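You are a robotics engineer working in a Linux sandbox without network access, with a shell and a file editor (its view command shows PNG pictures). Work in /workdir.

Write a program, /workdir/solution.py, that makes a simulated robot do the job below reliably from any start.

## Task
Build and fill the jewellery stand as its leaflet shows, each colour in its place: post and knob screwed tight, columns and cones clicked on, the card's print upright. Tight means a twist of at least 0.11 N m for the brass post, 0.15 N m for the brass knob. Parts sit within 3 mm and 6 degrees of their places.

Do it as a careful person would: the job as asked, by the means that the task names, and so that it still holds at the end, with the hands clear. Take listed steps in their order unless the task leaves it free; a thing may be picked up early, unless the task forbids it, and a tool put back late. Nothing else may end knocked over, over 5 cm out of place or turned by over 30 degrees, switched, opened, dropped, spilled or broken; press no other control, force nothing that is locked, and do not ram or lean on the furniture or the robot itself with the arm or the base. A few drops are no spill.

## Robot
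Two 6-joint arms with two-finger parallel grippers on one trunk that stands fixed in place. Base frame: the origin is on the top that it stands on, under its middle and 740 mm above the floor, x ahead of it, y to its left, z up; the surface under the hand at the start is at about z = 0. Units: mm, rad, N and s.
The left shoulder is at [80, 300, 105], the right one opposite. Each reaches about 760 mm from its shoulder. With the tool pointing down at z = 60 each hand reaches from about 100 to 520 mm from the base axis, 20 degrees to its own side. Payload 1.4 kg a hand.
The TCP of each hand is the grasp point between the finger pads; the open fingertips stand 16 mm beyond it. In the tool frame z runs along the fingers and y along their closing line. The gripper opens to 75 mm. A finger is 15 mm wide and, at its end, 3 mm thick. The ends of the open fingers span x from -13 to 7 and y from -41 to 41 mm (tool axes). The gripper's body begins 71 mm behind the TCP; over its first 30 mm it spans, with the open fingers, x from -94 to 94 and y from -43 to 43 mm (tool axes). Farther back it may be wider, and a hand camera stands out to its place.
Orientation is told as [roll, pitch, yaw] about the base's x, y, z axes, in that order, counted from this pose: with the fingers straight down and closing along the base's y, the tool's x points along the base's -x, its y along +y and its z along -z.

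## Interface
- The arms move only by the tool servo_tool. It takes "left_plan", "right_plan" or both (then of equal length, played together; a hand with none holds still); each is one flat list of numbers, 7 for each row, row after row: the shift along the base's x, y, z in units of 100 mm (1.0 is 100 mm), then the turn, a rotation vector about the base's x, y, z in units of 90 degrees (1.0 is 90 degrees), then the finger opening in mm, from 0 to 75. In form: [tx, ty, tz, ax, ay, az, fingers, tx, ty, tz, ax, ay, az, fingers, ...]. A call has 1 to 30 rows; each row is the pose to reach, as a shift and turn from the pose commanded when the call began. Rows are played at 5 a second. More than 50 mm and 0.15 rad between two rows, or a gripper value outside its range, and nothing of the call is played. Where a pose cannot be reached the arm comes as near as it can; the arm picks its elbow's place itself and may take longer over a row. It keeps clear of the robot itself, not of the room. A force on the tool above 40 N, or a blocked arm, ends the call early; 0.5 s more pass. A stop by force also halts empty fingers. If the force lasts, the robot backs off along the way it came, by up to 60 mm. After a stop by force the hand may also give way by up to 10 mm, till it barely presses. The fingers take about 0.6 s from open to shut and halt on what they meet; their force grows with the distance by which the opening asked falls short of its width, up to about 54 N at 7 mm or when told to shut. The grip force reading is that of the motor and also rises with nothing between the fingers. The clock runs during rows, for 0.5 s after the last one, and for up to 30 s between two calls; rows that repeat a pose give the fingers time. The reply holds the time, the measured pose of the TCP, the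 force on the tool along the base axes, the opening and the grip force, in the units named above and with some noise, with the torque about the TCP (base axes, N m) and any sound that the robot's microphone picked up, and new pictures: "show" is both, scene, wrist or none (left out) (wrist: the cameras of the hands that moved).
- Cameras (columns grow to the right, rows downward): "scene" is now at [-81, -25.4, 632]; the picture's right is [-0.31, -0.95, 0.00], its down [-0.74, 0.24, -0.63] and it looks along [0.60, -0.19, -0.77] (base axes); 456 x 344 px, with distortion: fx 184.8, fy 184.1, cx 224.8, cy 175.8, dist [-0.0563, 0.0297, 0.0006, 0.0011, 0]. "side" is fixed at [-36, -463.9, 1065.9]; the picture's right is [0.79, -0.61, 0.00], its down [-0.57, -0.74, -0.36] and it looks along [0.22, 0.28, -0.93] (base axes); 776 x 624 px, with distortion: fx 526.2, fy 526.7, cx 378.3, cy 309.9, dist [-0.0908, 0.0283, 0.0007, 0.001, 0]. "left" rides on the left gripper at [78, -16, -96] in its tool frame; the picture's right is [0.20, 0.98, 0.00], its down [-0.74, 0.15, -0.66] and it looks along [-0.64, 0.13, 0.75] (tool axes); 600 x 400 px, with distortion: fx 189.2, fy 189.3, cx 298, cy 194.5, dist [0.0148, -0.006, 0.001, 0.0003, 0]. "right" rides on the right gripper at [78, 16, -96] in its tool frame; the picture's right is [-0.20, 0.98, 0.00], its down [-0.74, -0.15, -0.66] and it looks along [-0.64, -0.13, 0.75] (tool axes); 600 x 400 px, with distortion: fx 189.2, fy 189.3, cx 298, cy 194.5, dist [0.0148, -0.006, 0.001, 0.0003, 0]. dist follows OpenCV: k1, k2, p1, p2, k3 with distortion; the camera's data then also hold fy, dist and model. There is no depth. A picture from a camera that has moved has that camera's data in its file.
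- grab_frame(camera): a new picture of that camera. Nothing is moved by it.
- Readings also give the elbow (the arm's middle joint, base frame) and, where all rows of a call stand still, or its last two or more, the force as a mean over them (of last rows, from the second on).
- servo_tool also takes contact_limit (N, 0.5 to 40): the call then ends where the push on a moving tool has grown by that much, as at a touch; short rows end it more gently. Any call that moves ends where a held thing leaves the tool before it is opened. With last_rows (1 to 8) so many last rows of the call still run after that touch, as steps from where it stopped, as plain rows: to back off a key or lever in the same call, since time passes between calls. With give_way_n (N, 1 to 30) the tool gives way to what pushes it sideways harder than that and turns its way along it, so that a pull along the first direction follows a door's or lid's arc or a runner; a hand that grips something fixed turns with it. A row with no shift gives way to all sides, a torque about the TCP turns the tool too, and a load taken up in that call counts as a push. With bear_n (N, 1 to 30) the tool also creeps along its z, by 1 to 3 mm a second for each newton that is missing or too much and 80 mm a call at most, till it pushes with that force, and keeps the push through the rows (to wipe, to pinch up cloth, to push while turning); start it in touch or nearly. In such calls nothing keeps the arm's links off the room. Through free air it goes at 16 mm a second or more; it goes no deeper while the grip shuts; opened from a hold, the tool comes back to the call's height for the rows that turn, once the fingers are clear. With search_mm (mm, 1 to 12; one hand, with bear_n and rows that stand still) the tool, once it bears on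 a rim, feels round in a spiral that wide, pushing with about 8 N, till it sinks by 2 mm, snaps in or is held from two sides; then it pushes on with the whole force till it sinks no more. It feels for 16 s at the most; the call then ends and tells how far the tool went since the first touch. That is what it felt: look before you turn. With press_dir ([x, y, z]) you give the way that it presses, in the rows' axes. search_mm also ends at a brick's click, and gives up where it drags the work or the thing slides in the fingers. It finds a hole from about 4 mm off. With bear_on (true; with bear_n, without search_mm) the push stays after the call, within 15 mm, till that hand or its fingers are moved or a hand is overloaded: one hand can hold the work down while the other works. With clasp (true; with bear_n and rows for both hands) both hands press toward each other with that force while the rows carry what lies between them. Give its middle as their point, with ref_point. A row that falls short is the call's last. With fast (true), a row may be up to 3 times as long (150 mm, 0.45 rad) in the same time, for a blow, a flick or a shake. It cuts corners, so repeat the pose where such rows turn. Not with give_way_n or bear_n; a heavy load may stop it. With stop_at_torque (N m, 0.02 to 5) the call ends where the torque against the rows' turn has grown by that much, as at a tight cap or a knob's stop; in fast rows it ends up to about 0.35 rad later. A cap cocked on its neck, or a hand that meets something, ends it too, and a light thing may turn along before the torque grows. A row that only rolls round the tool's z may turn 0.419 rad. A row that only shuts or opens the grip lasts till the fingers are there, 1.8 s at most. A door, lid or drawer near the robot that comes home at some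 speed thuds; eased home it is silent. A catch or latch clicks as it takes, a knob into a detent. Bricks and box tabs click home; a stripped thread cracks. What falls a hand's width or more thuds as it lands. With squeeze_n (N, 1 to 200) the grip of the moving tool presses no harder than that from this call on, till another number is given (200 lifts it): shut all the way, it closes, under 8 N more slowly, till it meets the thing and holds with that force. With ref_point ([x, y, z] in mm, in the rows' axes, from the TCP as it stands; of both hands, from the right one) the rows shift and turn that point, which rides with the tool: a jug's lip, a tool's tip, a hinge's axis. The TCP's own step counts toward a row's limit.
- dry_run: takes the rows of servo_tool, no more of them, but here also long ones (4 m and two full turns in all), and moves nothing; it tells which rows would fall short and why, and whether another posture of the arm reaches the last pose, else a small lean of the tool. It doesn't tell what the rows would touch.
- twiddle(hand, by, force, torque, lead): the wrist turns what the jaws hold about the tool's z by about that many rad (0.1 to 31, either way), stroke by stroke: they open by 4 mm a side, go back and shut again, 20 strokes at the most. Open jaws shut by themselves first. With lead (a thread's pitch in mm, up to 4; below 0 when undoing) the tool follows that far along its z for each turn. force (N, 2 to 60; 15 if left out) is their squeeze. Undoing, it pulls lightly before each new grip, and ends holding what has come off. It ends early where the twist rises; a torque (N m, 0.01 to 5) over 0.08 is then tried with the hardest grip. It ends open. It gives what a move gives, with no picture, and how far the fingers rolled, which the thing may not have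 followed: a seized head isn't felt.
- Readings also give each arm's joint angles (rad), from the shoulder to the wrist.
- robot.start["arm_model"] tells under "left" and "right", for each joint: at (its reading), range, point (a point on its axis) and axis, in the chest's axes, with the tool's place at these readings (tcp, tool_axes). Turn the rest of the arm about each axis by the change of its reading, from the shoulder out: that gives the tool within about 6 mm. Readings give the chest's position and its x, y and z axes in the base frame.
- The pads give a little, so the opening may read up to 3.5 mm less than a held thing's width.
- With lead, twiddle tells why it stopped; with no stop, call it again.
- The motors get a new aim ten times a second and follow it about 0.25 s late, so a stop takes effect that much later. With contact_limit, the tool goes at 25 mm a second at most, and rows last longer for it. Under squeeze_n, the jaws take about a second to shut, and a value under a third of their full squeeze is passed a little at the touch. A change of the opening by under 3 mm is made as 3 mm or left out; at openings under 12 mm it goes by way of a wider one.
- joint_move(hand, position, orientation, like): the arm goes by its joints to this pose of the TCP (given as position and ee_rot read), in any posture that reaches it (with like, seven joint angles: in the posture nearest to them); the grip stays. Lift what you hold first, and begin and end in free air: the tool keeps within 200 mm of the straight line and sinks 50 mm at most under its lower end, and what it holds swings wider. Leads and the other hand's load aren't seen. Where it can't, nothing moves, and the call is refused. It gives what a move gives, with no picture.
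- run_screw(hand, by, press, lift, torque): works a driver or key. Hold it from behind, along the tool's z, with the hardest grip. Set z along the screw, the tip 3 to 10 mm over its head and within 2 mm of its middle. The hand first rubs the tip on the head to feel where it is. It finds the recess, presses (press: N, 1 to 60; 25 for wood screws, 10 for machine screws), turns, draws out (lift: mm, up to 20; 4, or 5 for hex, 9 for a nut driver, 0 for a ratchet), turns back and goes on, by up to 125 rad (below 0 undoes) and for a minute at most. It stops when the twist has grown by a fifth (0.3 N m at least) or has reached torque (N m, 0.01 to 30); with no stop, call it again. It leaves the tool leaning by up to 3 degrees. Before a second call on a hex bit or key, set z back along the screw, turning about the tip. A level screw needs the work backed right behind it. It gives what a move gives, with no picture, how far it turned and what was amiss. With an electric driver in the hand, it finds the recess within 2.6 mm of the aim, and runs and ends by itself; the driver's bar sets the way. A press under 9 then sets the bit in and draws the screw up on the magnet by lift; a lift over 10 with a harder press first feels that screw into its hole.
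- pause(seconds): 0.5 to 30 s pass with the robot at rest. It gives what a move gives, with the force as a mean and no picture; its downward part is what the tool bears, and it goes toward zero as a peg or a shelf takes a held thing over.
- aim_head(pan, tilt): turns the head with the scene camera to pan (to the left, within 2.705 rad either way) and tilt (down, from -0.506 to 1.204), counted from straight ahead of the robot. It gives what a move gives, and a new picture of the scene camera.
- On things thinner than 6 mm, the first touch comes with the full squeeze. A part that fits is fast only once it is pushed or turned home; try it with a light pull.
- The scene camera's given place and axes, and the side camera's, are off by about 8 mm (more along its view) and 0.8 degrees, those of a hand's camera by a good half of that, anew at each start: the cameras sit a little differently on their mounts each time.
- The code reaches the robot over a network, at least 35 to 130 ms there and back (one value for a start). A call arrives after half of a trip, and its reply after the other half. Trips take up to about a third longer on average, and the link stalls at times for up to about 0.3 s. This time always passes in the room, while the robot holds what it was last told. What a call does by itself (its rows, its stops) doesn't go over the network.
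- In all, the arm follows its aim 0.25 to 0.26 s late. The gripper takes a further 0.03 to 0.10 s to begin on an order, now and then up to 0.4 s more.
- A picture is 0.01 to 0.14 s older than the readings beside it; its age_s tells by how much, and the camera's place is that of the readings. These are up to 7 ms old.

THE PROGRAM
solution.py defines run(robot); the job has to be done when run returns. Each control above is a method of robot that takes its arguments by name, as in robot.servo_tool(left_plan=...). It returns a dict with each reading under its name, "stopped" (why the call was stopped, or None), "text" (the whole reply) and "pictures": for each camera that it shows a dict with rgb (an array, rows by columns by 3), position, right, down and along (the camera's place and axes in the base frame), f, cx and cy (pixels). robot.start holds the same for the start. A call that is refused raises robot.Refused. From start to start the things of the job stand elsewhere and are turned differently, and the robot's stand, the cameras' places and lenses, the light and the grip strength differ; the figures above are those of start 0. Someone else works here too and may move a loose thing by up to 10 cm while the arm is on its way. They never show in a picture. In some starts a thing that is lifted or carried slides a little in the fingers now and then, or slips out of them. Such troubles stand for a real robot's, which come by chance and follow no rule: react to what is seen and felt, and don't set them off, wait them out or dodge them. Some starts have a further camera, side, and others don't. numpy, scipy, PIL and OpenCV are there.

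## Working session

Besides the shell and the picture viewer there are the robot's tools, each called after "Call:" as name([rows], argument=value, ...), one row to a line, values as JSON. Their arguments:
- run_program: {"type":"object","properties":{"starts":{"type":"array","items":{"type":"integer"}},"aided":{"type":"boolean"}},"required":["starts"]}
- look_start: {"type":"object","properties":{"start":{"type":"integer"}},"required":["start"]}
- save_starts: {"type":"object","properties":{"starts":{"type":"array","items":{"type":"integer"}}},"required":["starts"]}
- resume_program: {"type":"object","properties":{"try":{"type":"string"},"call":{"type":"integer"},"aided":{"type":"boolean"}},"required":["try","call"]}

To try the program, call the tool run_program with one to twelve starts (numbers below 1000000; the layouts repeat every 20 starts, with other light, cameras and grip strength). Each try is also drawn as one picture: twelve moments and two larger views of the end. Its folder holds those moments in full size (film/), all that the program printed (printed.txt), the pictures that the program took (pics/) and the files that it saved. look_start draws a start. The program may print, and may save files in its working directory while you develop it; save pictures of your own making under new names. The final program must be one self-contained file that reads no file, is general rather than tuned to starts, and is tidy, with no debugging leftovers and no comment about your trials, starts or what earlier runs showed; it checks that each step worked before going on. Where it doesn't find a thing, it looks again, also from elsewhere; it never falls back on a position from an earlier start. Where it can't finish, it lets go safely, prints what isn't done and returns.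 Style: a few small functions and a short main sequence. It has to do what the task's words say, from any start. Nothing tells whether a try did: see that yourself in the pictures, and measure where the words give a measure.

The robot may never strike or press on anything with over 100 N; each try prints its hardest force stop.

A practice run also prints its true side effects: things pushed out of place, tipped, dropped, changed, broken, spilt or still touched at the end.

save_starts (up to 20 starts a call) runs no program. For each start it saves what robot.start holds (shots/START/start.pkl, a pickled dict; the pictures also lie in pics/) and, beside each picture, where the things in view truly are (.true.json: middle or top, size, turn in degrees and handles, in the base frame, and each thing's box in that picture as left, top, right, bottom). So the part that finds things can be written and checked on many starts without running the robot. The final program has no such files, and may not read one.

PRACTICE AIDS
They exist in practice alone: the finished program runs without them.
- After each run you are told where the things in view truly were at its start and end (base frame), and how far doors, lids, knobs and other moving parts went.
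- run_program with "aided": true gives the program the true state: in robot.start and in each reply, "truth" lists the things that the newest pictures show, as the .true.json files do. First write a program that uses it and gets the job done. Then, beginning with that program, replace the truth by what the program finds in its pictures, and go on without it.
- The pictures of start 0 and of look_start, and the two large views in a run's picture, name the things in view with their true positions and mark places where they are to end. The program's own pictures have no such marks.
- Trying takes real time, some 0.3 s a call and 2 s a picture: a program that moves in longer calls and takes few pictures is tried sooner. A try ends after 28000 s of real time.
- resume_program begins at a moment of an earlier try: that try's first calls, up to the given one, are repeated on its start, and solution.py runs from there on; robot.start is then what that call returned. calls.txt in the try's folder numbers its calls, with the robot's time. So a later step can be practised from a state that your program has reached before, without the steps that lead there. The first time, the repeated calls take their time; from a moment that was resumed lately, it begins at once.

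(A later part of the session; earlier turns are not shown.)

```bash
cd /workdir; ls; wc -l src/*.py; for s in 54 30; do echo "== $s"; grep "^[a-zA-Z]\|found cone" runs/023_start$s/dbg.txt | head -60; done
```

```text
D.pkl
Derr.pkl
F.pkl
G.pkl
V.pkl
__pycache__
an.py
an1.py
an2.py
an3.py
an4.py
base0.py
base1.py
bench.py
body.py
build.sh
calls.py
cam.py
dev.py
dev_tail.py
devlog.py
e1.py
e2.py
e3.py
e4.py
e5.py
ed.py
eng.py
err1.py
fing.py
fr.py
fr2.py
hull.py
kin.py
leaf.py
lg.sh
lib.py
lib0.py
lib_015.py
lp.py
mont.py
mount.pkl
p1.py
pics
replay.py
runs
sf.py
shapefit.py
shots
solution.py
src
src_015
src_017
src_020
src_old3
start0
sv.py
sv2.py
sv3.py
t1.py
t10.py
t11.py
t12.py
t13.py
t14.py
t15.py
t16.py
t17.py
t2.py
t20.py
t3.py
t4.py
t5.py
t6.py
t7.py
t8.py
t9.py
t_plan.py
v
vw.py
x1.py
x10.py
x11.py
x2.py
x2b.py
x3.py
x4.py
x4b.py
x5.py
x6.py
x7.py
x8.py
x9.py
  121 src/a_geom.py
  263 src/b_shapes.py
  251 src/c_vision.py
  311 src/d_arm.py
   76 src/e_plan.py
  282 src/f_cell.py
  252 src/g_hand.py
  261 src/h_steps.py
   56 src/z_main.py
 1873 total
== 54
  found cone [ 203.7 -429.5    0. ] [(51, 0.99, 0, 0), (46, 0.96, 0, 112), (43, 0.96, 0, 101), (43, 0.96, 0, 112), (41, 0.96, 0, 2), (39, 0.96, 0, 103)]
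  found cone [ 140.4 -337.6    0.2] [(46, 0.96, 0, 0), (43, 0.96, 0, 210), (43, 0.96, 0, 0), (39, 0.96, 0, 212), (38, 1.0, 0, 211), (38, 1.0, 0, 212)]
  found cone [ 285.  -489.5    0.4] [(43, 0.96, 0, 0), (39, 0.96, 0, 2), (38, 1.0, 0, 1), (38, 1.0, 0, 2), (29, 1.0, 0, 5), (28, 0.96, 0, 1)]
pick cone right [ 204.7 -429.1    0. ] tilt 0.01 cost 0.0 t99
GOT t110
aside cone right [ 215. -525.    0.] gap 47 lean 0.19 left 0.00
END t125 cpu 42
== 30
  found cone [ 473.6 -349.1    0.1] [(50, 0.99, 0, 0), (49, 0.99, 0, 1), (47, 0.96, 0, 201), (47, 1.0, 0, 203), (44, 0.96, 0, 2), (44, 0.96, 0, 2)]
  found cone [ 304.  -456.     0.2] [(47, 0.96, 0, 0), (47, 1.0, 0, 3), (44, 0.97, 0, 195), (43, 1.0, 0, 195), (43, 1.0, 0, 195), (42, 1.0, 0, 0)]
  found cone [ 129.4 -368.5    0.3] [(44, 0.97, 0, 0), (43, 1.0, 0, 1), (43, 1.0, 0, 1), (37, 0.98, 0, 2)]
pick knob right [ 178.7 -423.7   -1. ] tilt 0.00 cost 0.0 t89
aside knob right [170. -30.   0.] gap 53 lean 0.18 left 0.00
pick cone right [ 128.1 -368.8    1.1] tilt 0.00 cost 0.8 t122
TROUBLE Trouble('the fingers do not get down beside the cone') t160
pick cone right [ 126.2 -366.7    4.2] tilt 0.00 cost 0.8 t169
aside cone right [ 140. -570.    0.] gap 48 lean -0.60 left 0.00
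pick cone right [ 137.7 -571.3    6.6] tilt 0.00 cost 0.0 t239
GOT t250
aside cone right [ 125. -585.    0.] gap 53 lean 0.20 left 0.00
END t262 cpu 51
```

```bash
cd /workdir; cat src/a_geom.py src/b_shapes.py src/c_vision.py
```

```text
"""Builds and fills the jewellery stand.

The arms' readings are a few degrees off, so each arm first calibrates itself
against the marble base. Every part is then found, gripped and set down by
fitting its known outline to the pictures of the hand camera.
Lengths are in mm, angles in rad. A pose is (position, rotation matrix).
"""
import contextlib
import functools
import itertools

import cv2
import numpy as np
from scipy.linalg import block_diag
from scipy.spatial.transform import Rotation

UP = np.array([0.0, 0.0, 1.0])
EYE = np.eye(3)
ORIGIN = (np.zeros(3), EYE)


class Trouble(Exception):
    """A step did not work."""


# ---------------------------------------------------------------- geometry

def vec(*values):
    return np.array(values, float)


def unit(v):
    return v / (np.linalg.norm(v, axis=-1, keepdims=True) + 1e-12)


def rot(rotvec):
    return cv2.Rodrigues(np.asarray(rotvec, float))[0]


def rotvec(R):
    return Rotation.from_matrix(R).as_rotvec()


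def about(axis, angle):
    """Rotation matrices about coordinate axis 0, 1 or 2, for an angle or an array of them."""
    c, s = np.cos(angle), np.sin(angle)
    i, j = (axis + 1) % 3, (axis + 2) % 3
    R = np.zeros(np.shape(angle) + (3, 3))
    R[..., axis, axis] = 1
    R[..., i, i], R[..., j, j], R[..., j, i], R[..., i, j] = c, c, s, -s
    return R


def wrap(angle):
    return (angle + np.pi) % (2 * np.pi) - np.pi


def compose(a, b):
    return a[0] + a[1] @ b[0], a[1] @ b[1]


def inverse(a):
    return -a[1].T @ a[0], a[1].T


def apply(pose, points):
    return np.asarray(points, float) @ pose[1].T + pose[0]


def nudged(pose, change):
    """The pose shifted by change[:3] and turned about its own origin by change[3:]."""
    return pose[0] + change[:3], rot(change[3:]) @ pose[1]


def difference(a, b):
    return np.r_[a[0] - b[0], rotvec(a[1] @ b[1].T)]


def slopes(function, size, step=1e-5):
    """Jacobian of a function at the zero vector of this size."""
    at_zero = function(np.zeros(size))
    return np.array([(function(e * step) - at_zero) / step for e in np.eye(size)]).T


def lifted(pose, height):
    return pose[0] + UP * height, pose[1]


def over(pose, rise):
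    """From where the hand comes down to this pose, or these: straight, or from the front if it leans far back."""
    x = pose[1][..., 0]
    return pose[0] + rise * (UP - 0.5 * level(x) * (x[..., 2:] > 0.6)), pose[1]


def level(v):
    return v * [1, 1, 0]


def stacked(poses):
    return tuple(np.array(column) for column in zip(*poses))


def yaw_of(R):
    return np.arctan2(R[1, 0], R[0, 0])


def hand_axes(yaw, lean):
    """Tool axes with the camera behind the fingers as seen along yaw, the fingertips leaning forward."""
    return about(2, yaw) @ about(1, np.pi - np.asarray(lean))


def heading(R):
    """Yaw and lean of tool axes."""
    return np.arctan2(-R[0, 1], R[1, 1]), np.arctan2(-R[2, 0], -R[2, 2])
import pickle #D
np.set_printoptions(precision=1, suppress=True, linewidth=200, legacy='1.25') #D
def say(*a): print(*a, file=open('dbg.txt', 'a')) #D
SC = vec(1, 1, 1, 1e3, 1e3, 1e3) #D
def brief(r, s='right'): return 't%.0f F%s M%s w%.1f f%.0f %s' % (r['time'], r[s+'_force'], r[s+'_moment'], r[s+'_grip_width'], r[s+'_grip_force'], ' '.join(l for l in r['text'].split('\n') if not l.startswith(('left_', 'right_', 'chest', 'head', 'time')) and 'allow a turn' not in l)[:200]) #D
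def flat(x): return ('T', x.name, [k for k, v in globals().items() if v is x.shape][:1], x.tint, x.pose) if isinstance(x, Thing) else [flat(y) for y in x] if isinstance(x, list) else x #D
def keep(tag, view, **k): pickle.dump((tag, view.arm.reply['time'], {**view.picture, 'rgb': cv2.imencode('.png', view.picture['rgb'])[1]}, view.pose, cv2.imencode('.png', np.uint8(view.free))[1], {n: flat(x) for n, x in k.items()}), open('views.pkl', 'ab')) #D

# ---------------------------------------------------------------- the kit

class Lathe:
    """A round part: its profile and that of its bore, each as (radius, height) from the foot up."""

    def __init__(self, profile, bore=()):
        self.profile, self.bore, self.step = np.array(profile, float), np.reshape(bore, (-1, 2)), 1.5
        self.radius, self.height = self.profile.max(0)
        self.walls = np.array([(*a, *b) for a, b in zip(self.profile, self.profile[1:]) if b[1] > a[1]])

    def depth(self, eye, points, grow=0.0):
        """After how many lengths the rays from the eye to the points meet the part (in its own frame); inf if never."""
        (x, y, z), (dx, dy, dz), (r0, z0, r1, z1) = eye, (points - eye + 1e-9).T[..., None], self.walls.T
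        slope = (r1 - r0) / (z1 - z0)
        r, dr = r0 + grow + slope * (z - z0), slope * dz
        a, b, c = dx * dx + dy * dy - dr * dr, x * dx + y * dy - r * dr, x * x + y * y - r * r
        first, last = np.sort([(z0 - z) / dz, (z1 - z) / dz], 0)
        square = b * b - a * c
        side = np.where(square > 0, (-b - np.sqrt(np.abs(square))) / a, np.inf)
        t = np.where((a * first + 2 * b) * first + c <= 0, first, side)
        t = np.where((t >= first) & (t <= last) & (t > 0), t, np.inf).min(1)
        across = (self.bore[:, 1] - z) / dz
        through = (np.hypot(x + across * dx, y + across * dy) <= self.bore[:, 0] - grow).all(1) & bool(self.bore.size)
        return np.where(through, np.inf, t)

    def distance(self, points):
        rho, z = np.hypot(points[..., :1], points[..., 1:2]), points[..., 2:]
        radii, levels = self.profile.T
        aside = np.maximum(rho - np.maximum(radii[1:], radii[:-1]), 0)
        return np.hypot(aside, np.maximum(np.maximum(levels[:-1] - z, z - levels[1:]), 0)).min(-1)

    def balls(self):
        """Small balls (x, y, z, radius) that stand for its surface."""
        a = np.linspace(0, 2 * np.pi, 4 * (2 + int(self.radius / 15)), endpoint=False)
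        rims = np.vstack([np.linspace(wall[:2], wall[2:], 2 + int((wall[3] - wall[1]) / 14)) for wall in self.walls])
        return np.vstack([np.c_[r * np.cos(a), r * np.sin(a), z + 0 * a, 0 * a] for r, z in rims])

    def outline(self, eye, step=1.5):
        """Points of the outline seen from the eye, and their outward normals; but for a bored part's glossy underside."""
        facing, away = np.arctan2(eye[1], eye[0]), np.hypot(eye[0], eye[1])
        points, tangents = [], []
        for r, z in np.vstack([self.profile, self.bore]):
            a = facing + np.linspace(0, 2 * np.pi, max(10 if r > 5 or not self.bore.size else 40, int(2 * np.pi * r / step)), endpoint=False)
            points.append(np.c_[r * np.cos(a), r * np.sin(a), z + 0 * a])
            tangents.append(np.c_[-np.sin(a), np.cos(a), 0 * a])
        for (r0, z0), (r1, z1) in zip(self.profile, self.profile[1:]):
            slope = (r1 - r0) / max(z1 - z0, 1e-6)
            reach, n = r0 + slope * (eye[2] - z0), int((z1 - z0) / step)
            if n and abs(reach) < away:
                z = z0 + (z1 - z0) * (np.arange(n) + 0.5) / n
                r = r0 + slope * (z - z0)
                for a in facing + np.arccos(reach / away) * vec(1, -1):
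                    points.append(np.c_[r * np.cos(a), r * np.sin(a), z])
                    tangents.append(np.tile([slope * np.cos(a), slope * np.sin(a), 1], (n, 1)))
        points = np.vstack(points)
        normals = unit(np.cross(points - eye, np.vstack(tangents)))
        ahead, behind = (self.depth(eye, points + s * normals) < np.inf for s in (0.25, -0.25))
        normals[ahead] *= -1
        mirroring = bool(self.bore.size) & (np.hypot(*points.T[:2]) > max(self.radius - 3.5, 20)) & (normals[:, 2] < -0.3)
        mirroring &= (normals * points)[:, :2].sum(1) > 0
        keep = (ahead != behind) & ~mirroring
        return points[keep], normals[keep]


class Block:
    """A box standing on its foot, with chamfers along its top and bottom."""

    def __init__(self, length, width, low, high, chamfer=0.0):
        self.half, self.low, self.height, self.chamfer = vec(length, width) / 2, low, high, chamfer
        self.radius, self.step = np.linalg.norm(self.half), max(1.5, length / 100)

    def distance(self, points):
        inside = np.clip(points, np.r_[-self.half, self.low], np.r_[self.half, self.height])
        return np.linalg.norm(points - inside, axis=-1)

    def balls(self):
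        xs = np.linspace(-self.half[0], self.half[0], 7)
        return np.array(list(itertools.product(xs, [0], np.linspace(self.low, self.height, 4), [self.half[1]])))

    def depth(self, eye, points, grow=0.0):
        ray = points - eye + 1e-9
        a = (np.r_[-self.half - grow, self.low] - eye) / ray
        b = (np.r_[self.half + grow, self.height + grow] - eye) / ray
        enter, leave = np.minimum(a, b).max(1), np.maximum(a, b).min(1)
        return np.where((enter < leave) & (leave > 0), enter, np.inf)

    def outline(self, eye, step=1.5):
        c, points, normals = self.chamfer, [], []
        for axis, sign in itertools.product((0, 1), (1, -1)):
            out, along, half = sign * EYE[axis], EYE[1 - axis], self.half[axis]
            corners = np.array([(half - c, self.low), (half, self.low + c),
                                (half, self.height - c), (half - c, self.height)])
            d, z = corners[np.argmax((corners[:, 0] - eye @ out) / (eye[2] - corners[:, 1]))]
            end = self.half[1 - axis] - 2 * c - 1
            line = d * out + z * UP + np.arange(-end, end, step)[:, None] * along
            normal = unit(np.cross(line - eye, along))
            points.append(line)
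            normals.append(normal * np.sign(normal @ out)[:, None])
        for corner in itertools.product((1, -1), (1, -1)):
            z = np.arange(self.low + c + 1, self.height - c - 1, step)
            line = np.c_[np.tile(self.half * corner, (len(z), 1)), z]
            normal = unit(np.cross(line - eye, UP))
            normal *= np.sign(normal[:, :2] @ (self.half * corner))[:, None]
            free = self.depth(eye, line + 0.25 * normal) == np.inf
            points.append(line[free])
            normals.append(normal[free])
        return np.vstack(points), np.vstack(normals)


class Jaws:
    """The edges of the fingers that a hand camera sees, in the tool frame."""
    radius, height, step = 60, 0, 1.5
    # from, to, the stretch between them that is used, outward; y counts from the pad
    EDGES = [((7.81, 1.02, 16), (7.98, 6.48, -14.87), (0.15, 0.8, 10), (0, 1, 0)),
             ((7.98, 6.48, -14.87), (8.14, 21.88, -52.25), (0.15, 0.9, 20), (0, 1, 0)),
             ((-5.19, -1.15, 10.54), (-40.49, 1.05, -28.96), (0.2, 1, 20), (0, -1, 0)),
             ((4.8, 0.8, 16), (4.8, 1, 16), (0, 1, 3), (1, 0, 1))]

    def __init__(self, opening):
        self.opening = opening

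    def outline(self, eye, step=None):
        points, normals = [], []
        for (a, b, stretch, outward), mirror in itertools.product(self.EDGES, (vec(1, 1, 1), vec(1, -1, 1))):
            a, b = (mirror * (vec(0, self.opening / 2, 0) + end) for end in (a, b))
            points.append(a + np.linspace(*stretch)[:, None] * (b - a))
            normal = unit(np.cross(points[-1] - eye, b - a))
            normals.append(normal * np.sign(normal @ (mirror * outward))[:, None])
        return np.vstack(points), np.vstack(normals)


TOP = 18.0
SLAB = Block(299.6, 169.6, 2, TOP, 2)
SLOT = Block(67.5, 13.7, 0, 11.4)
BIG_PEG = Lathe([(5.7, 0), (5.7, 17.8), (4, 19.5)])
SMALL_PEG = Lathe([(3.75, 0), (3.75, 7.9)])
STUD = Lathe([(2.95, 0), (2.95, 10.1), (2.6, 10.4)])
POST = Lathe([(10.7, 0), (10.7, 22), (7.35, 22), (7.35, 85.3), (10.55, 85.3), (10.55, 90.3), (2.65, 90.3), (2.65, 104.2)])
DISH = Lathe([(34.1, 0), (34.4, 4), (36.4, 14.2), (35.6, 15.2)], [(4.1, 0), (4.1, 2.3)])
KNOB = Lathe([(7.6, 0), (7.6, 16.8), (11.3, 16.8), (12.35, 19), (12.35, 29.6), (11.5, 30.5)])
COLUMN = Lathe([(24.7, 0), (24.7, 69), (19, 81.5)])
CONE = Lathe([(13.7, 0), (13.7, 10.5), (6.7, 10.5), (6.7, 29), (2.7, 44)])
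BANGLE = Lathe([(32.9, 0), (34.2, 3), (35, 8), (34.2, 13), (32.9, 16)], [(29.6, 0), (28.4, 3), (28, 8), (28.4, 13), (29.6, 16)])
RING = Lathe([(10.8, 0), (11.55, 2.5), (11.55, 7.5), (10.8, 10)], [(9.8, 0), (8.1, 2.5), (8.1, 7.5), (9.8, 10)])
CARD = Block(60, 3, 0, 45)
BOARD = Block(92, 112, 0, 7.5)
LEAFLET = Block(418, 297, 0, 3)
# The tilts at which the parts can rest after a fall, and those from which a search for a leaning part sets out.
TILTS = {POST: [1.57], DISH: [1.4, np.pi], KNOB: [1.4, np.pi], COLUMN: [1.57, np.pi], BANGLE: [1.57], CONE: [1.89], RING: [1.57]}
ASLANT = {POST: [1.3, 1.85], DISH: [0.4, 2.7], KNOB: [0.8, 2.1], COLUMN: [1.1, 2], BANGLE: [0.4], CONE: [1.2, 2.4], RING: [0.7]}

# Places on the base, in its own frame: x to the right, y to the back.
POST_PLACE = vec(0, 40, TOP)
COLUMN_PLACES = [vec(-100, 35, TOP), vec(100, 35, TOP)]
CONE_PLACES = [vec(-110, -50, TOP), vec(-55, -50, TOP), vec(0, -50, TOP)]
CARD_PLACE = vec(95, -55, TOP)


class Thing:
    """A shape of some tint at a pose."""

    def __init__(self, name, shape, tint, position=(0, 0, 0), axes=EYE):
        self.name, self.shape, self.tint = name, shape, tint
        self.pose = (np.array(position, float), axes)

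    def at(self, pose):
        return Thing(self.name, self.shape, self.tint, *pose)

    def carried(self, frame):
        """This thing, given in a frame, as it stands where that frame is given."""
        return self.at(compose(frame, self.pose))

    def outline(self, eye, step=1.5):
        points, normals = self.shape.outline(apply(inverse(self.pose), eye), step)
        return apply(self.pose, points), normals @ self.pose[1].T

    def depth(self, eye, points):
        back = inverse(self.pose)
        return self.shape.depth(apply(back, eye), apply(back, points), 1.2)

    def may_hide(self, eye, other):
        """A quick test whether the two can overlap as seen from the eye."""
        rays = [t.middle - eye for t in (self, other)]
        sizes = [np.hypot(t.shape.radius, t.shape.height / 2) + 3 for t in (self, other)]
        wide = sum(np.arcsin(min(1, size / np.linalg.norm(ray))) for size, ray in zip(sizes, rays))
        return np.arccos(min(1, unit(rays[0]) @ unit(rays[1]))) < wide

    def distance(self, points):
        return self.shape.distance(apply(inverse(self.pose), points))

    @property
    def balls(self):
        balls = self.shape.balls()
        return np.c_[apply(self.pose, balls[:, :3]), balls[:, 3]]

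    @property
    def top(self):
        return self.balls[:, 2].max()

    @property
    def bottom(self):
        return self.balls[:, 2].min()

    @property
    def middle(self):
        return apply(self.pose, UP * self.shape.height / 2)

    @property
    def tilt(self):
        return np.arccos(np.clip(self.pose[1][2, 2], -1, 1))

    @property
    def fallen(self):
        return self.tilt > 0.25

    def doubt(self, sideways, upward, tilt, turn):
        """The covariance of its pose, if its middle may be shifted and it may be turned about that by so much."""
        lever = np.eye(6)
        lever[:3, 3:] = np.cross(EYE, self.pose[0] - self.middle).T
< truncated lines 342-378 >
...hing("post", POST, "brass", (0, 31, 8)),
                  Thing("card", CARD, "light", (0, -35, 8)))
    things = [Thing("column", COLUMN, "black")] * 2 + [Thing("dish", DISH, "mint")] + [Thing("cone", CONE, "black")] * 3
    things += [Thing(tint + " bangle", BANGLE, tint) for tint in ("red", "blue", "yellow", "green", "purple")]
    things += [Thing("white bangle", BANGLE, "light"), Thing("knob", KNOB, "brass"), Thing("gold ring", RING, "brass"),
               Thing("pink ring", RING, "pink"), Thing("teal ring", RING, "teal")]
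    return [holder] + [Part(thing) for thing in things]

# ---------------------------------------------------------------- pictures

# tint: (hue, half width of its hues, least saturation)
HUES = {"brass": (38, 20, 0.3), "wood": (38, 20, 0.5), "red": (0, 14, 0.5), "yellow": (45, 16, 0.5), "green": (130, 30, 0.3),
        "blue": (220, 24, 0.35), "purple": (282, 28, 0.3), "pink": (342, 18, 0.33),
        "teal": (172, 30, 0.15)}
# Where shadows mislead, ratios tell more: the weights of the logarithms of red, green and blue, and the least that counts.
RATIOS = {"brass": (vec(0.9, 0.9, -1.8), 0.36), "teal": (vec(-4, 4, 0), -1.5), "mint": (vec(-9, 9, 0), -3)}

# One finger and the gripper's body as convex pieces, in the tool frame; y counts from the pad.
FINGER = [[(6, 0, 16), (6, 2.5, 16), (-8, 0, 14), (-8, 2.5, 14), (8, 0, -15), (8, 6.5, -15), (-30, 0, -15)],
          [(8, 0, -15), (8, 6.5, -15), (-30, 0, -15), (8, 0, -62), (8, 22, -52), (8, 23, -66),
           (-72, 0, -62), (-72, 23, -62)]]
# The mix of red, green and blue that rises most cleanly outward across the edge of a tint.
CHANNELS = {"brass": vec(-0.5, -0.2, 1), "wood": vec(0, 0, 1)}
EDGE_NOISE = 0.7    # pixels by which single edge points scatter
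HALO = 0.2          # pixels by which blur makes a whole thing look larger or smaller
BODY = list(itertools.product((7, -80), (-62, 62), (-60, -85)))


def ramp(x, low, high):
    return np.clip((x - low) / (high - low), 0, 1)


def sample(image, pixels):
    flat = np.ascontiguousarray(pixels.reshape(-1, 2), np.float32)
    padded = np.resize(flat, (-(-len(flat) // 1024) + 1, 1024, 2)) if len(flat) else np.zeros((1, 1, 2), "f")
    values = cv2.remap(image, padded, None, cv2.INTER_LINEAR, borderMode=cv2.BORDER_REPLICATE)
    return values.reshape((-1,) + image.shape[2:])[:len(flat)].reshape(pixels.shape[:-1] + image.shape[2:])


class View:
    """A picture, the pose of its camera, and which of its pixels the hand itself hides."""

    def __init__(self, picture, pose=None):
        given = np.array([picture["right"], picture["down"], picture["along"]]).T
        self.picture, self.pose = picture, pose or (np.array(picture["position"]), rot(rotvec(given)))
        self.rgb = picture["rgb"].astype(np.float32)
        self.free = np.zeros(self.rgb.shape[:2], np.float32)
        self.free[3:-3, 3:-3] = 1
        self.maps = {}

    def pixels(self, local):
        """Pixels of points given in the camera's frame."""
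        p = self.picture
        k1, k2, p1, p2 = p["dist"][:4]
        depth = np.maximum(local[..., 2], 1e-3)
        x, y = local[..., 0] / depth, local[..., 1] / depth
        r2 = np.minimum(x * x + y * y, 4.5)
        k = 1 + k1 * r2 + k2 * r2 * r2
        u = p["f"] * (x * k + 2 * p1 * x * y + p2 * (r2 + 2 * x * x)) + p["cx"]
        v = p["fy"] * (y * k + p1 * (r2 + 2 * y * y) + 2 * p2 * x * y) + p["cy"]
        return np.where(local[..., 2:] > 10, np.clip(np.stack([u, v], -1), -3000, 3000), -3000)

    def project(self, points, pose=None):
        position, axes = pose or self.pose
        return self.pixels((points - position) @ axes)

    def trace(self, points, normals):
        """Pixels of outline points, and the outline's outward directions there."""
        pixels = self.project(points)
        along = self.project(points + 0.1 * unit(np.cross(normals, points - self.pose[0]))) - pixels
        across = unit(along[:, ::-1] * [1, -1])
        outward = self.project(points + 0.1 * normals) - pixels
        return pixels, across * np.sign((across * outward).sum(1))[:, None]

    def hide_hand(self, mount, opening, margin):
        pieces = [np.array(BODY, float)]
        pieces += [(np.array(piece) + [0, opening / 2, 0]) * [1, s, 1] for piece in FINGER for s in (1, -1)]
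        hidden = np.zeros(self.free.shape, np.uint8)
        for piece in pieces:
            cv2.fillConvexPoly(hidden, cv2.convexHull(np.round(self.project(piece, mount)).astype(np.int32)), 1)
        disc = cv2.getStructuringElement(cv2.MORPH_ELLIPSE, (2 * margin + 1,) * 2)
        self.free[cv2.dilate(hidden, disc) > 0] = 0

    def balanced(self):
        """The smoothed picture with the colour cast of the grey surfaces taken out."""
        rgb = cv2.GaussianBlur(self.rgb, (0, 0), 0.6)
        high, low = rgb.max(2), rgb.min(2)
        grey = (high - low < 0.3 * high) & (high > 90) & (high < 235)
        cast = np.median(rgb[grey], 0) if grey.sum() > 500 else np.ones(3, np.float32)
        return rgb * (cast.mean() / cast)

    def likeness(self, tint):
        """A map that steps up by about 1 where a thing of this tint begins."""
        if tint not in self.maps:
            hue, saturation, value = cv2.split(cv2.cvtColor(self.balanced, cv2.COLOR_RGB2HSV))
            if tint in HUES:
                middle, width, least = HUES[tint]
                off = np.abs((hue - middle + 180) % 360 - 180)
                like = ramp(-off, -width - 8, -width) * ramp(saturation, 0.6 * least, 1.2 * least) * ramp(value, 12, 28)
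            elif tint == "mint":
                like = ramp(-saturation * (hue > 90), -0.5, -0.4)
            elif tint == "light":
                like = 4.0 * np.log(value + 15) - 3 * ramp(saturation, 0.3, 0.5)
            elif tint == "black":
                like = -2.0 * np.log(np.minimum(value, 125) + 8)
            else:
                like = -3.0 * np.log(value + 15)
            if tint in RATIOS:
                weights, least = RATIOS[tint]
                like = np.clip(np.log(self.balanced + 10) @ weights - max(least, 0), min(least, 0), 2 * like)
            self.maps[tint] = like.astype(np.float32)
        return self.maps[tint]

    def contrast(self, tint, pixels, outward, gap):
        """How well the picture shows an edge of this tint within gap pixels: from 0 to 1, 0 where hidden."""
        if (tint, gap) not in self.maps:
            self.maps[tint, gap] = cv2.GaussianBlur(self.likeness(tint), (0, 0), 0.4 * gap)
        like = self.maps[tint, gap]
        inner, outer = pixels - gap * outward, pixels + gap * outward
        step = np.clip(sample(like, inner) - sample(like, outer), -0.3, 1)
        return step * sample(self.free, inner) * sample(self.free, outer)

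    def edges(self, tint, pixels, outward, reach):
        """The nearest edges of this tint across an outline: their pixels, and weights from 0 to 1."""
        offsets = np.arange(-reach - 2, reach + 2.1, 0.5)
        line = pixels[:, None] + offsets[:, None] * outward[:, None]
        sideways = 0.8 * outward[:, None, ::-1] * [1, -1]
        rgb, like = (sum(sample(image, line + k * sideways) for k in (-1, 0, 1)) / 3
                     for image in (self.rgb, self.likeness(tint)))
        change = 0.6 * (rgb[:, 6:-2] - rgb[:, 2:-6]) + 0.4 * (rgb[:, 7:-1] - rgb[:, 1:-7])
        strength = change @ CHANNELS[tint] if tint in CHANNELS else np.linalg.norm(change, axis=2)
        step = np.minimum(np.maximum(like[:, :-8], like[:, 2:-6]) - like[:, 8:], 1)
        peak = np.zeros(strength.shape, bool)
        peak[:, 1:-1] = (strength[:, 1:-1] >= strength[:, :-2]) & (strength[:, 1:-1] > strength[:, 2:])
        offsets = offsets[4:-4]
        quality = peak * ramp(step, 0.15, 0.6) * ramp(strength, 3, 12)
        score = quality * np.sqrt(np.abs(strength)) * np.exp(-0.8 * (offsets / reach) ** 2)
        rows, best = np.arange(len(pixels)), np.clip(score.argmax(1), 1, len(offsets) - 2)
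        before, top, after = (strength[rows, best + k] for k in (-1, 0, 1))
        shift = offsets[best] + 0.25 * np.clip((after - before) / np.maximum(2 * top - before - after, 1e-6), -1, 1)
        found = pixels + shift[:, None] * outward
        return found, quality[rows, best] * (sample(self.free, found) > 0.9)


def open_outline(view, thing, others=(), step=1.5):
    """The part of a thing's outline that is in the picture, neither hidden nor set off against its own tint."""
    eye = view.pose[0]
    points, normals = thing.outline(eye, step)
    nearest, alike = np.full(len(points), np.inf), np.zeros(len(points), bool)
    for other in others:
        if other is not thing and other.tint and other.may_hide(eye, thing):
            depth = other.depth(eye, points)
            alike[depth < nearest] = other.tint == thing.tint
            nearest = np.minimum(nearest, depth)
    keep = (sample(view.free, view.project(points)) > 0.9) & (nearest > 0.98) & ~alike
    return points[keep], normals[keep]


def spread(*sigmas):
    return np.diag(np.square(sigmas))


def seek(view, pieces, pose, doubt, gaps=(6, 4, 2.5, 1.5), trials=1200):
    """Random search, within the covariance doubt, for the change of pose that shows the pieces best."""
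    root, best, rng = np.linalg.cholesky(doubt), np.zeros(6), np.random.default_rng(0)
    for stage, gap in enumerate(gaps):
        now = nudged(pose, best)
        changes = rng.normal(size=(trials, 6)) @ root.T * 0.45 ** stage
        changes[0], score = 0, 0
        turns = about(2, changes[:, 5]) @ about(1, changes[:, 4]) @ about(0, changes[:, 3])
        for piece in pieces:
            points, normals = piece.carried(now).outline(view.pose[0], max(2, piece.shape.radius / 12))
            moved = (points - now[0]) @ turns.transpose(0, 2, 1) + now[0] + changes[:, None, :3]
            step = view.contrast(piece.tint, view.project(moved), view.trace(points, normals)[1], gap)
            score = score + step.sum(1) / np.sqrt(len(points) + 1)
        best = difference(nudged(now, changes[np.argmax(score)]), pose)
    return best


class Fit:
    """Lays the outlines of pieces, given in the frame pose, onto the edges of a picture.

    doubt is the covariance of pose. The result has the new pose, its change and its doubt, and for
    each piece how many of its points were open to view and how many of them match.
    """

    def __init__(self, view, pieces, pose, doubt, others=(), reaches=(5, 3, 2), start=None):
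        state = np.r_[np.zeros(6) if start is None else start, np.zeros(len(pieces))]
        prior = block_diag(np.linalg.inv(doubt), np.eye(len(pieces)) / HALO ** 2)
        for reach in reaches:
            self.pose = nudged(pose, state[:6])
            things, rows = [piece.carried(self.pose) for piece in pieces], []
            for thing in things:
                points, normals = open_outline(view, thing, things + list(others), thing.shape.step)
                pixels, outward = view.trace(points, normals)
                rows.append((points, outward) + view.edges(thing.tint, pixels, outward, reach))
            points, outward, found, weights = (np.concatenate(column) for column in zip(*rows))
            local = apply(inverse(self.pose), points)
            push = np.stack([((view.project(points + 0.01 * e) - view.project(points)) * outward).sum(1)
                             for e in EYE], 1) / 0.01
            counts = [len(row[0]) for row in rows]
            J = np.c_[push, np.cross(points - self.pose[0], push), np.repeat(np.eye(len(pieces)), counts, 0)]
            for _ in range(4):
                miss = ((view.project(apply(self.pose, local)) - found) * outward).sum(1) + J[:, 6:] @ state[6:]
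                w = weights / (1 + (4 * miss / reach) ** 2) / EDGE_NOISE ** 2
                posterior = np.linalg.inv(J.T @ (J * w[:, None]) + prior)
                state = state - posterior @ (J.T @ (w * miss) + prior @ state)
                self.change, self.doubt, self.pose = state[:6], posterior[:6, :6], nudged(pose, state[:6])
        self.halo = state[6:] #D
        matches = np.split((np.abs(miss) < 0.9) & (weights > 0.3), np.cumsum(counts)[:-1])
        self.open, self.matched = np.array(counts), np.array([m.sum() for m in matches])
        self.share = self.matched.sum() / max(self.open.sum(), 1)
        pixels_a_point = pieces[0].shape.step * view.picture["f"] / np.linalg.norm(self.pose[0] - view.pose[0])
        self.evidence = (self.matched.sum() - 0.5 * self.open.sum()) * pixels_a_point


def locate(view, pieces, pose, doubt, others=()):
    """The best of fits that begin at the pose, where a search around it ends, and nearer and farther than those."""
    fit = Fit(view, pieces, pose, doubt, others)
    ray = np.r_[unit(pose[0] - view.pose[0]), 0, 0, 0]
    ray /= np.sqrt(ray @ np.linalg.solve(doubt, ray))
    for shift in (None, 1.2, -1.2):
        if fit.share < 0.9:
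            start = seek(view, pieces, pose, doubt) if shift is None else fit.change + shift * ray
            other = Fit(view, pieces, pose, doubt, others, start=start, reaches=(5, 3, 2) if shift is None else (2, 2, 2))
            fit = other if other.matched.sum() > 1.04 * fit.matched.sum() + 2 else fit
    return fit


def share_in_view(view, thing, others):
    return len(open_outline(view, thing, others)[0]) / max(len(thing.outline(view.pose[0])[0]), 1)


def scan(view, thing, low, high, yaws=(0,), count=4):
    """The likeliest poses of a thing that stands between two corners on the table."""
    fine = float(np.clip(thing.shape.radius / 9, 2.5, 8))
    offsets = np.array([(x, y, 0) for x in np.arange(-7.5, 8) * fine for y in np.arange(-7.5, 8) * fine])
    found, like, eye = [], view.likeness(thing.tint), view.pose[0]
    for x, y in itertools.product(*(np.arange(a + 8 * fine, b + 8 * fine, 16 * fine) for a, b in zip(low, high))):
        middle = vec(x, y, thing.pose[0][2])
        pixels = view.project(level(middle) + offsets * 1.3 + UP * thing.middle[2])
        free = sample(view.free, pixels) > 0.9
        if free.mean() < 0.2 or np.linalg.norm(middle - eye) > 2.5 * eye[2] + 100:
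            continue
        if thing.tint != "light" and np.ptp(sample(like, pixels[free])) < 0.3:
            continue
        for yaw in yaws:
            pose = (middle - about(2, yaw) @ level(thing.middle), about(2, yaw) @ thing.pose[1])
            points, normals = thing.at(pose).outline(eye, max(3, thing.shape.radius / 7))
            steps = view.contrast(thing.tint, view.project(points + offsets[:, None]), view.trace(points, normals)[1], 1.6)
            scores = steps.mean(1)
            found.append((scores.max(), (pose[0] + offsets[scores.argmax()], pose[1])))
    best = []
    for score, pose in sorted(found, key=lambda f: -f[0]):
        if score > 0.12 and all(np.linalg.norm(pose[0] - other[0]) > thing.shape.radius / 2 for other in best):
            best.append(pose)
    return best[:count]
```

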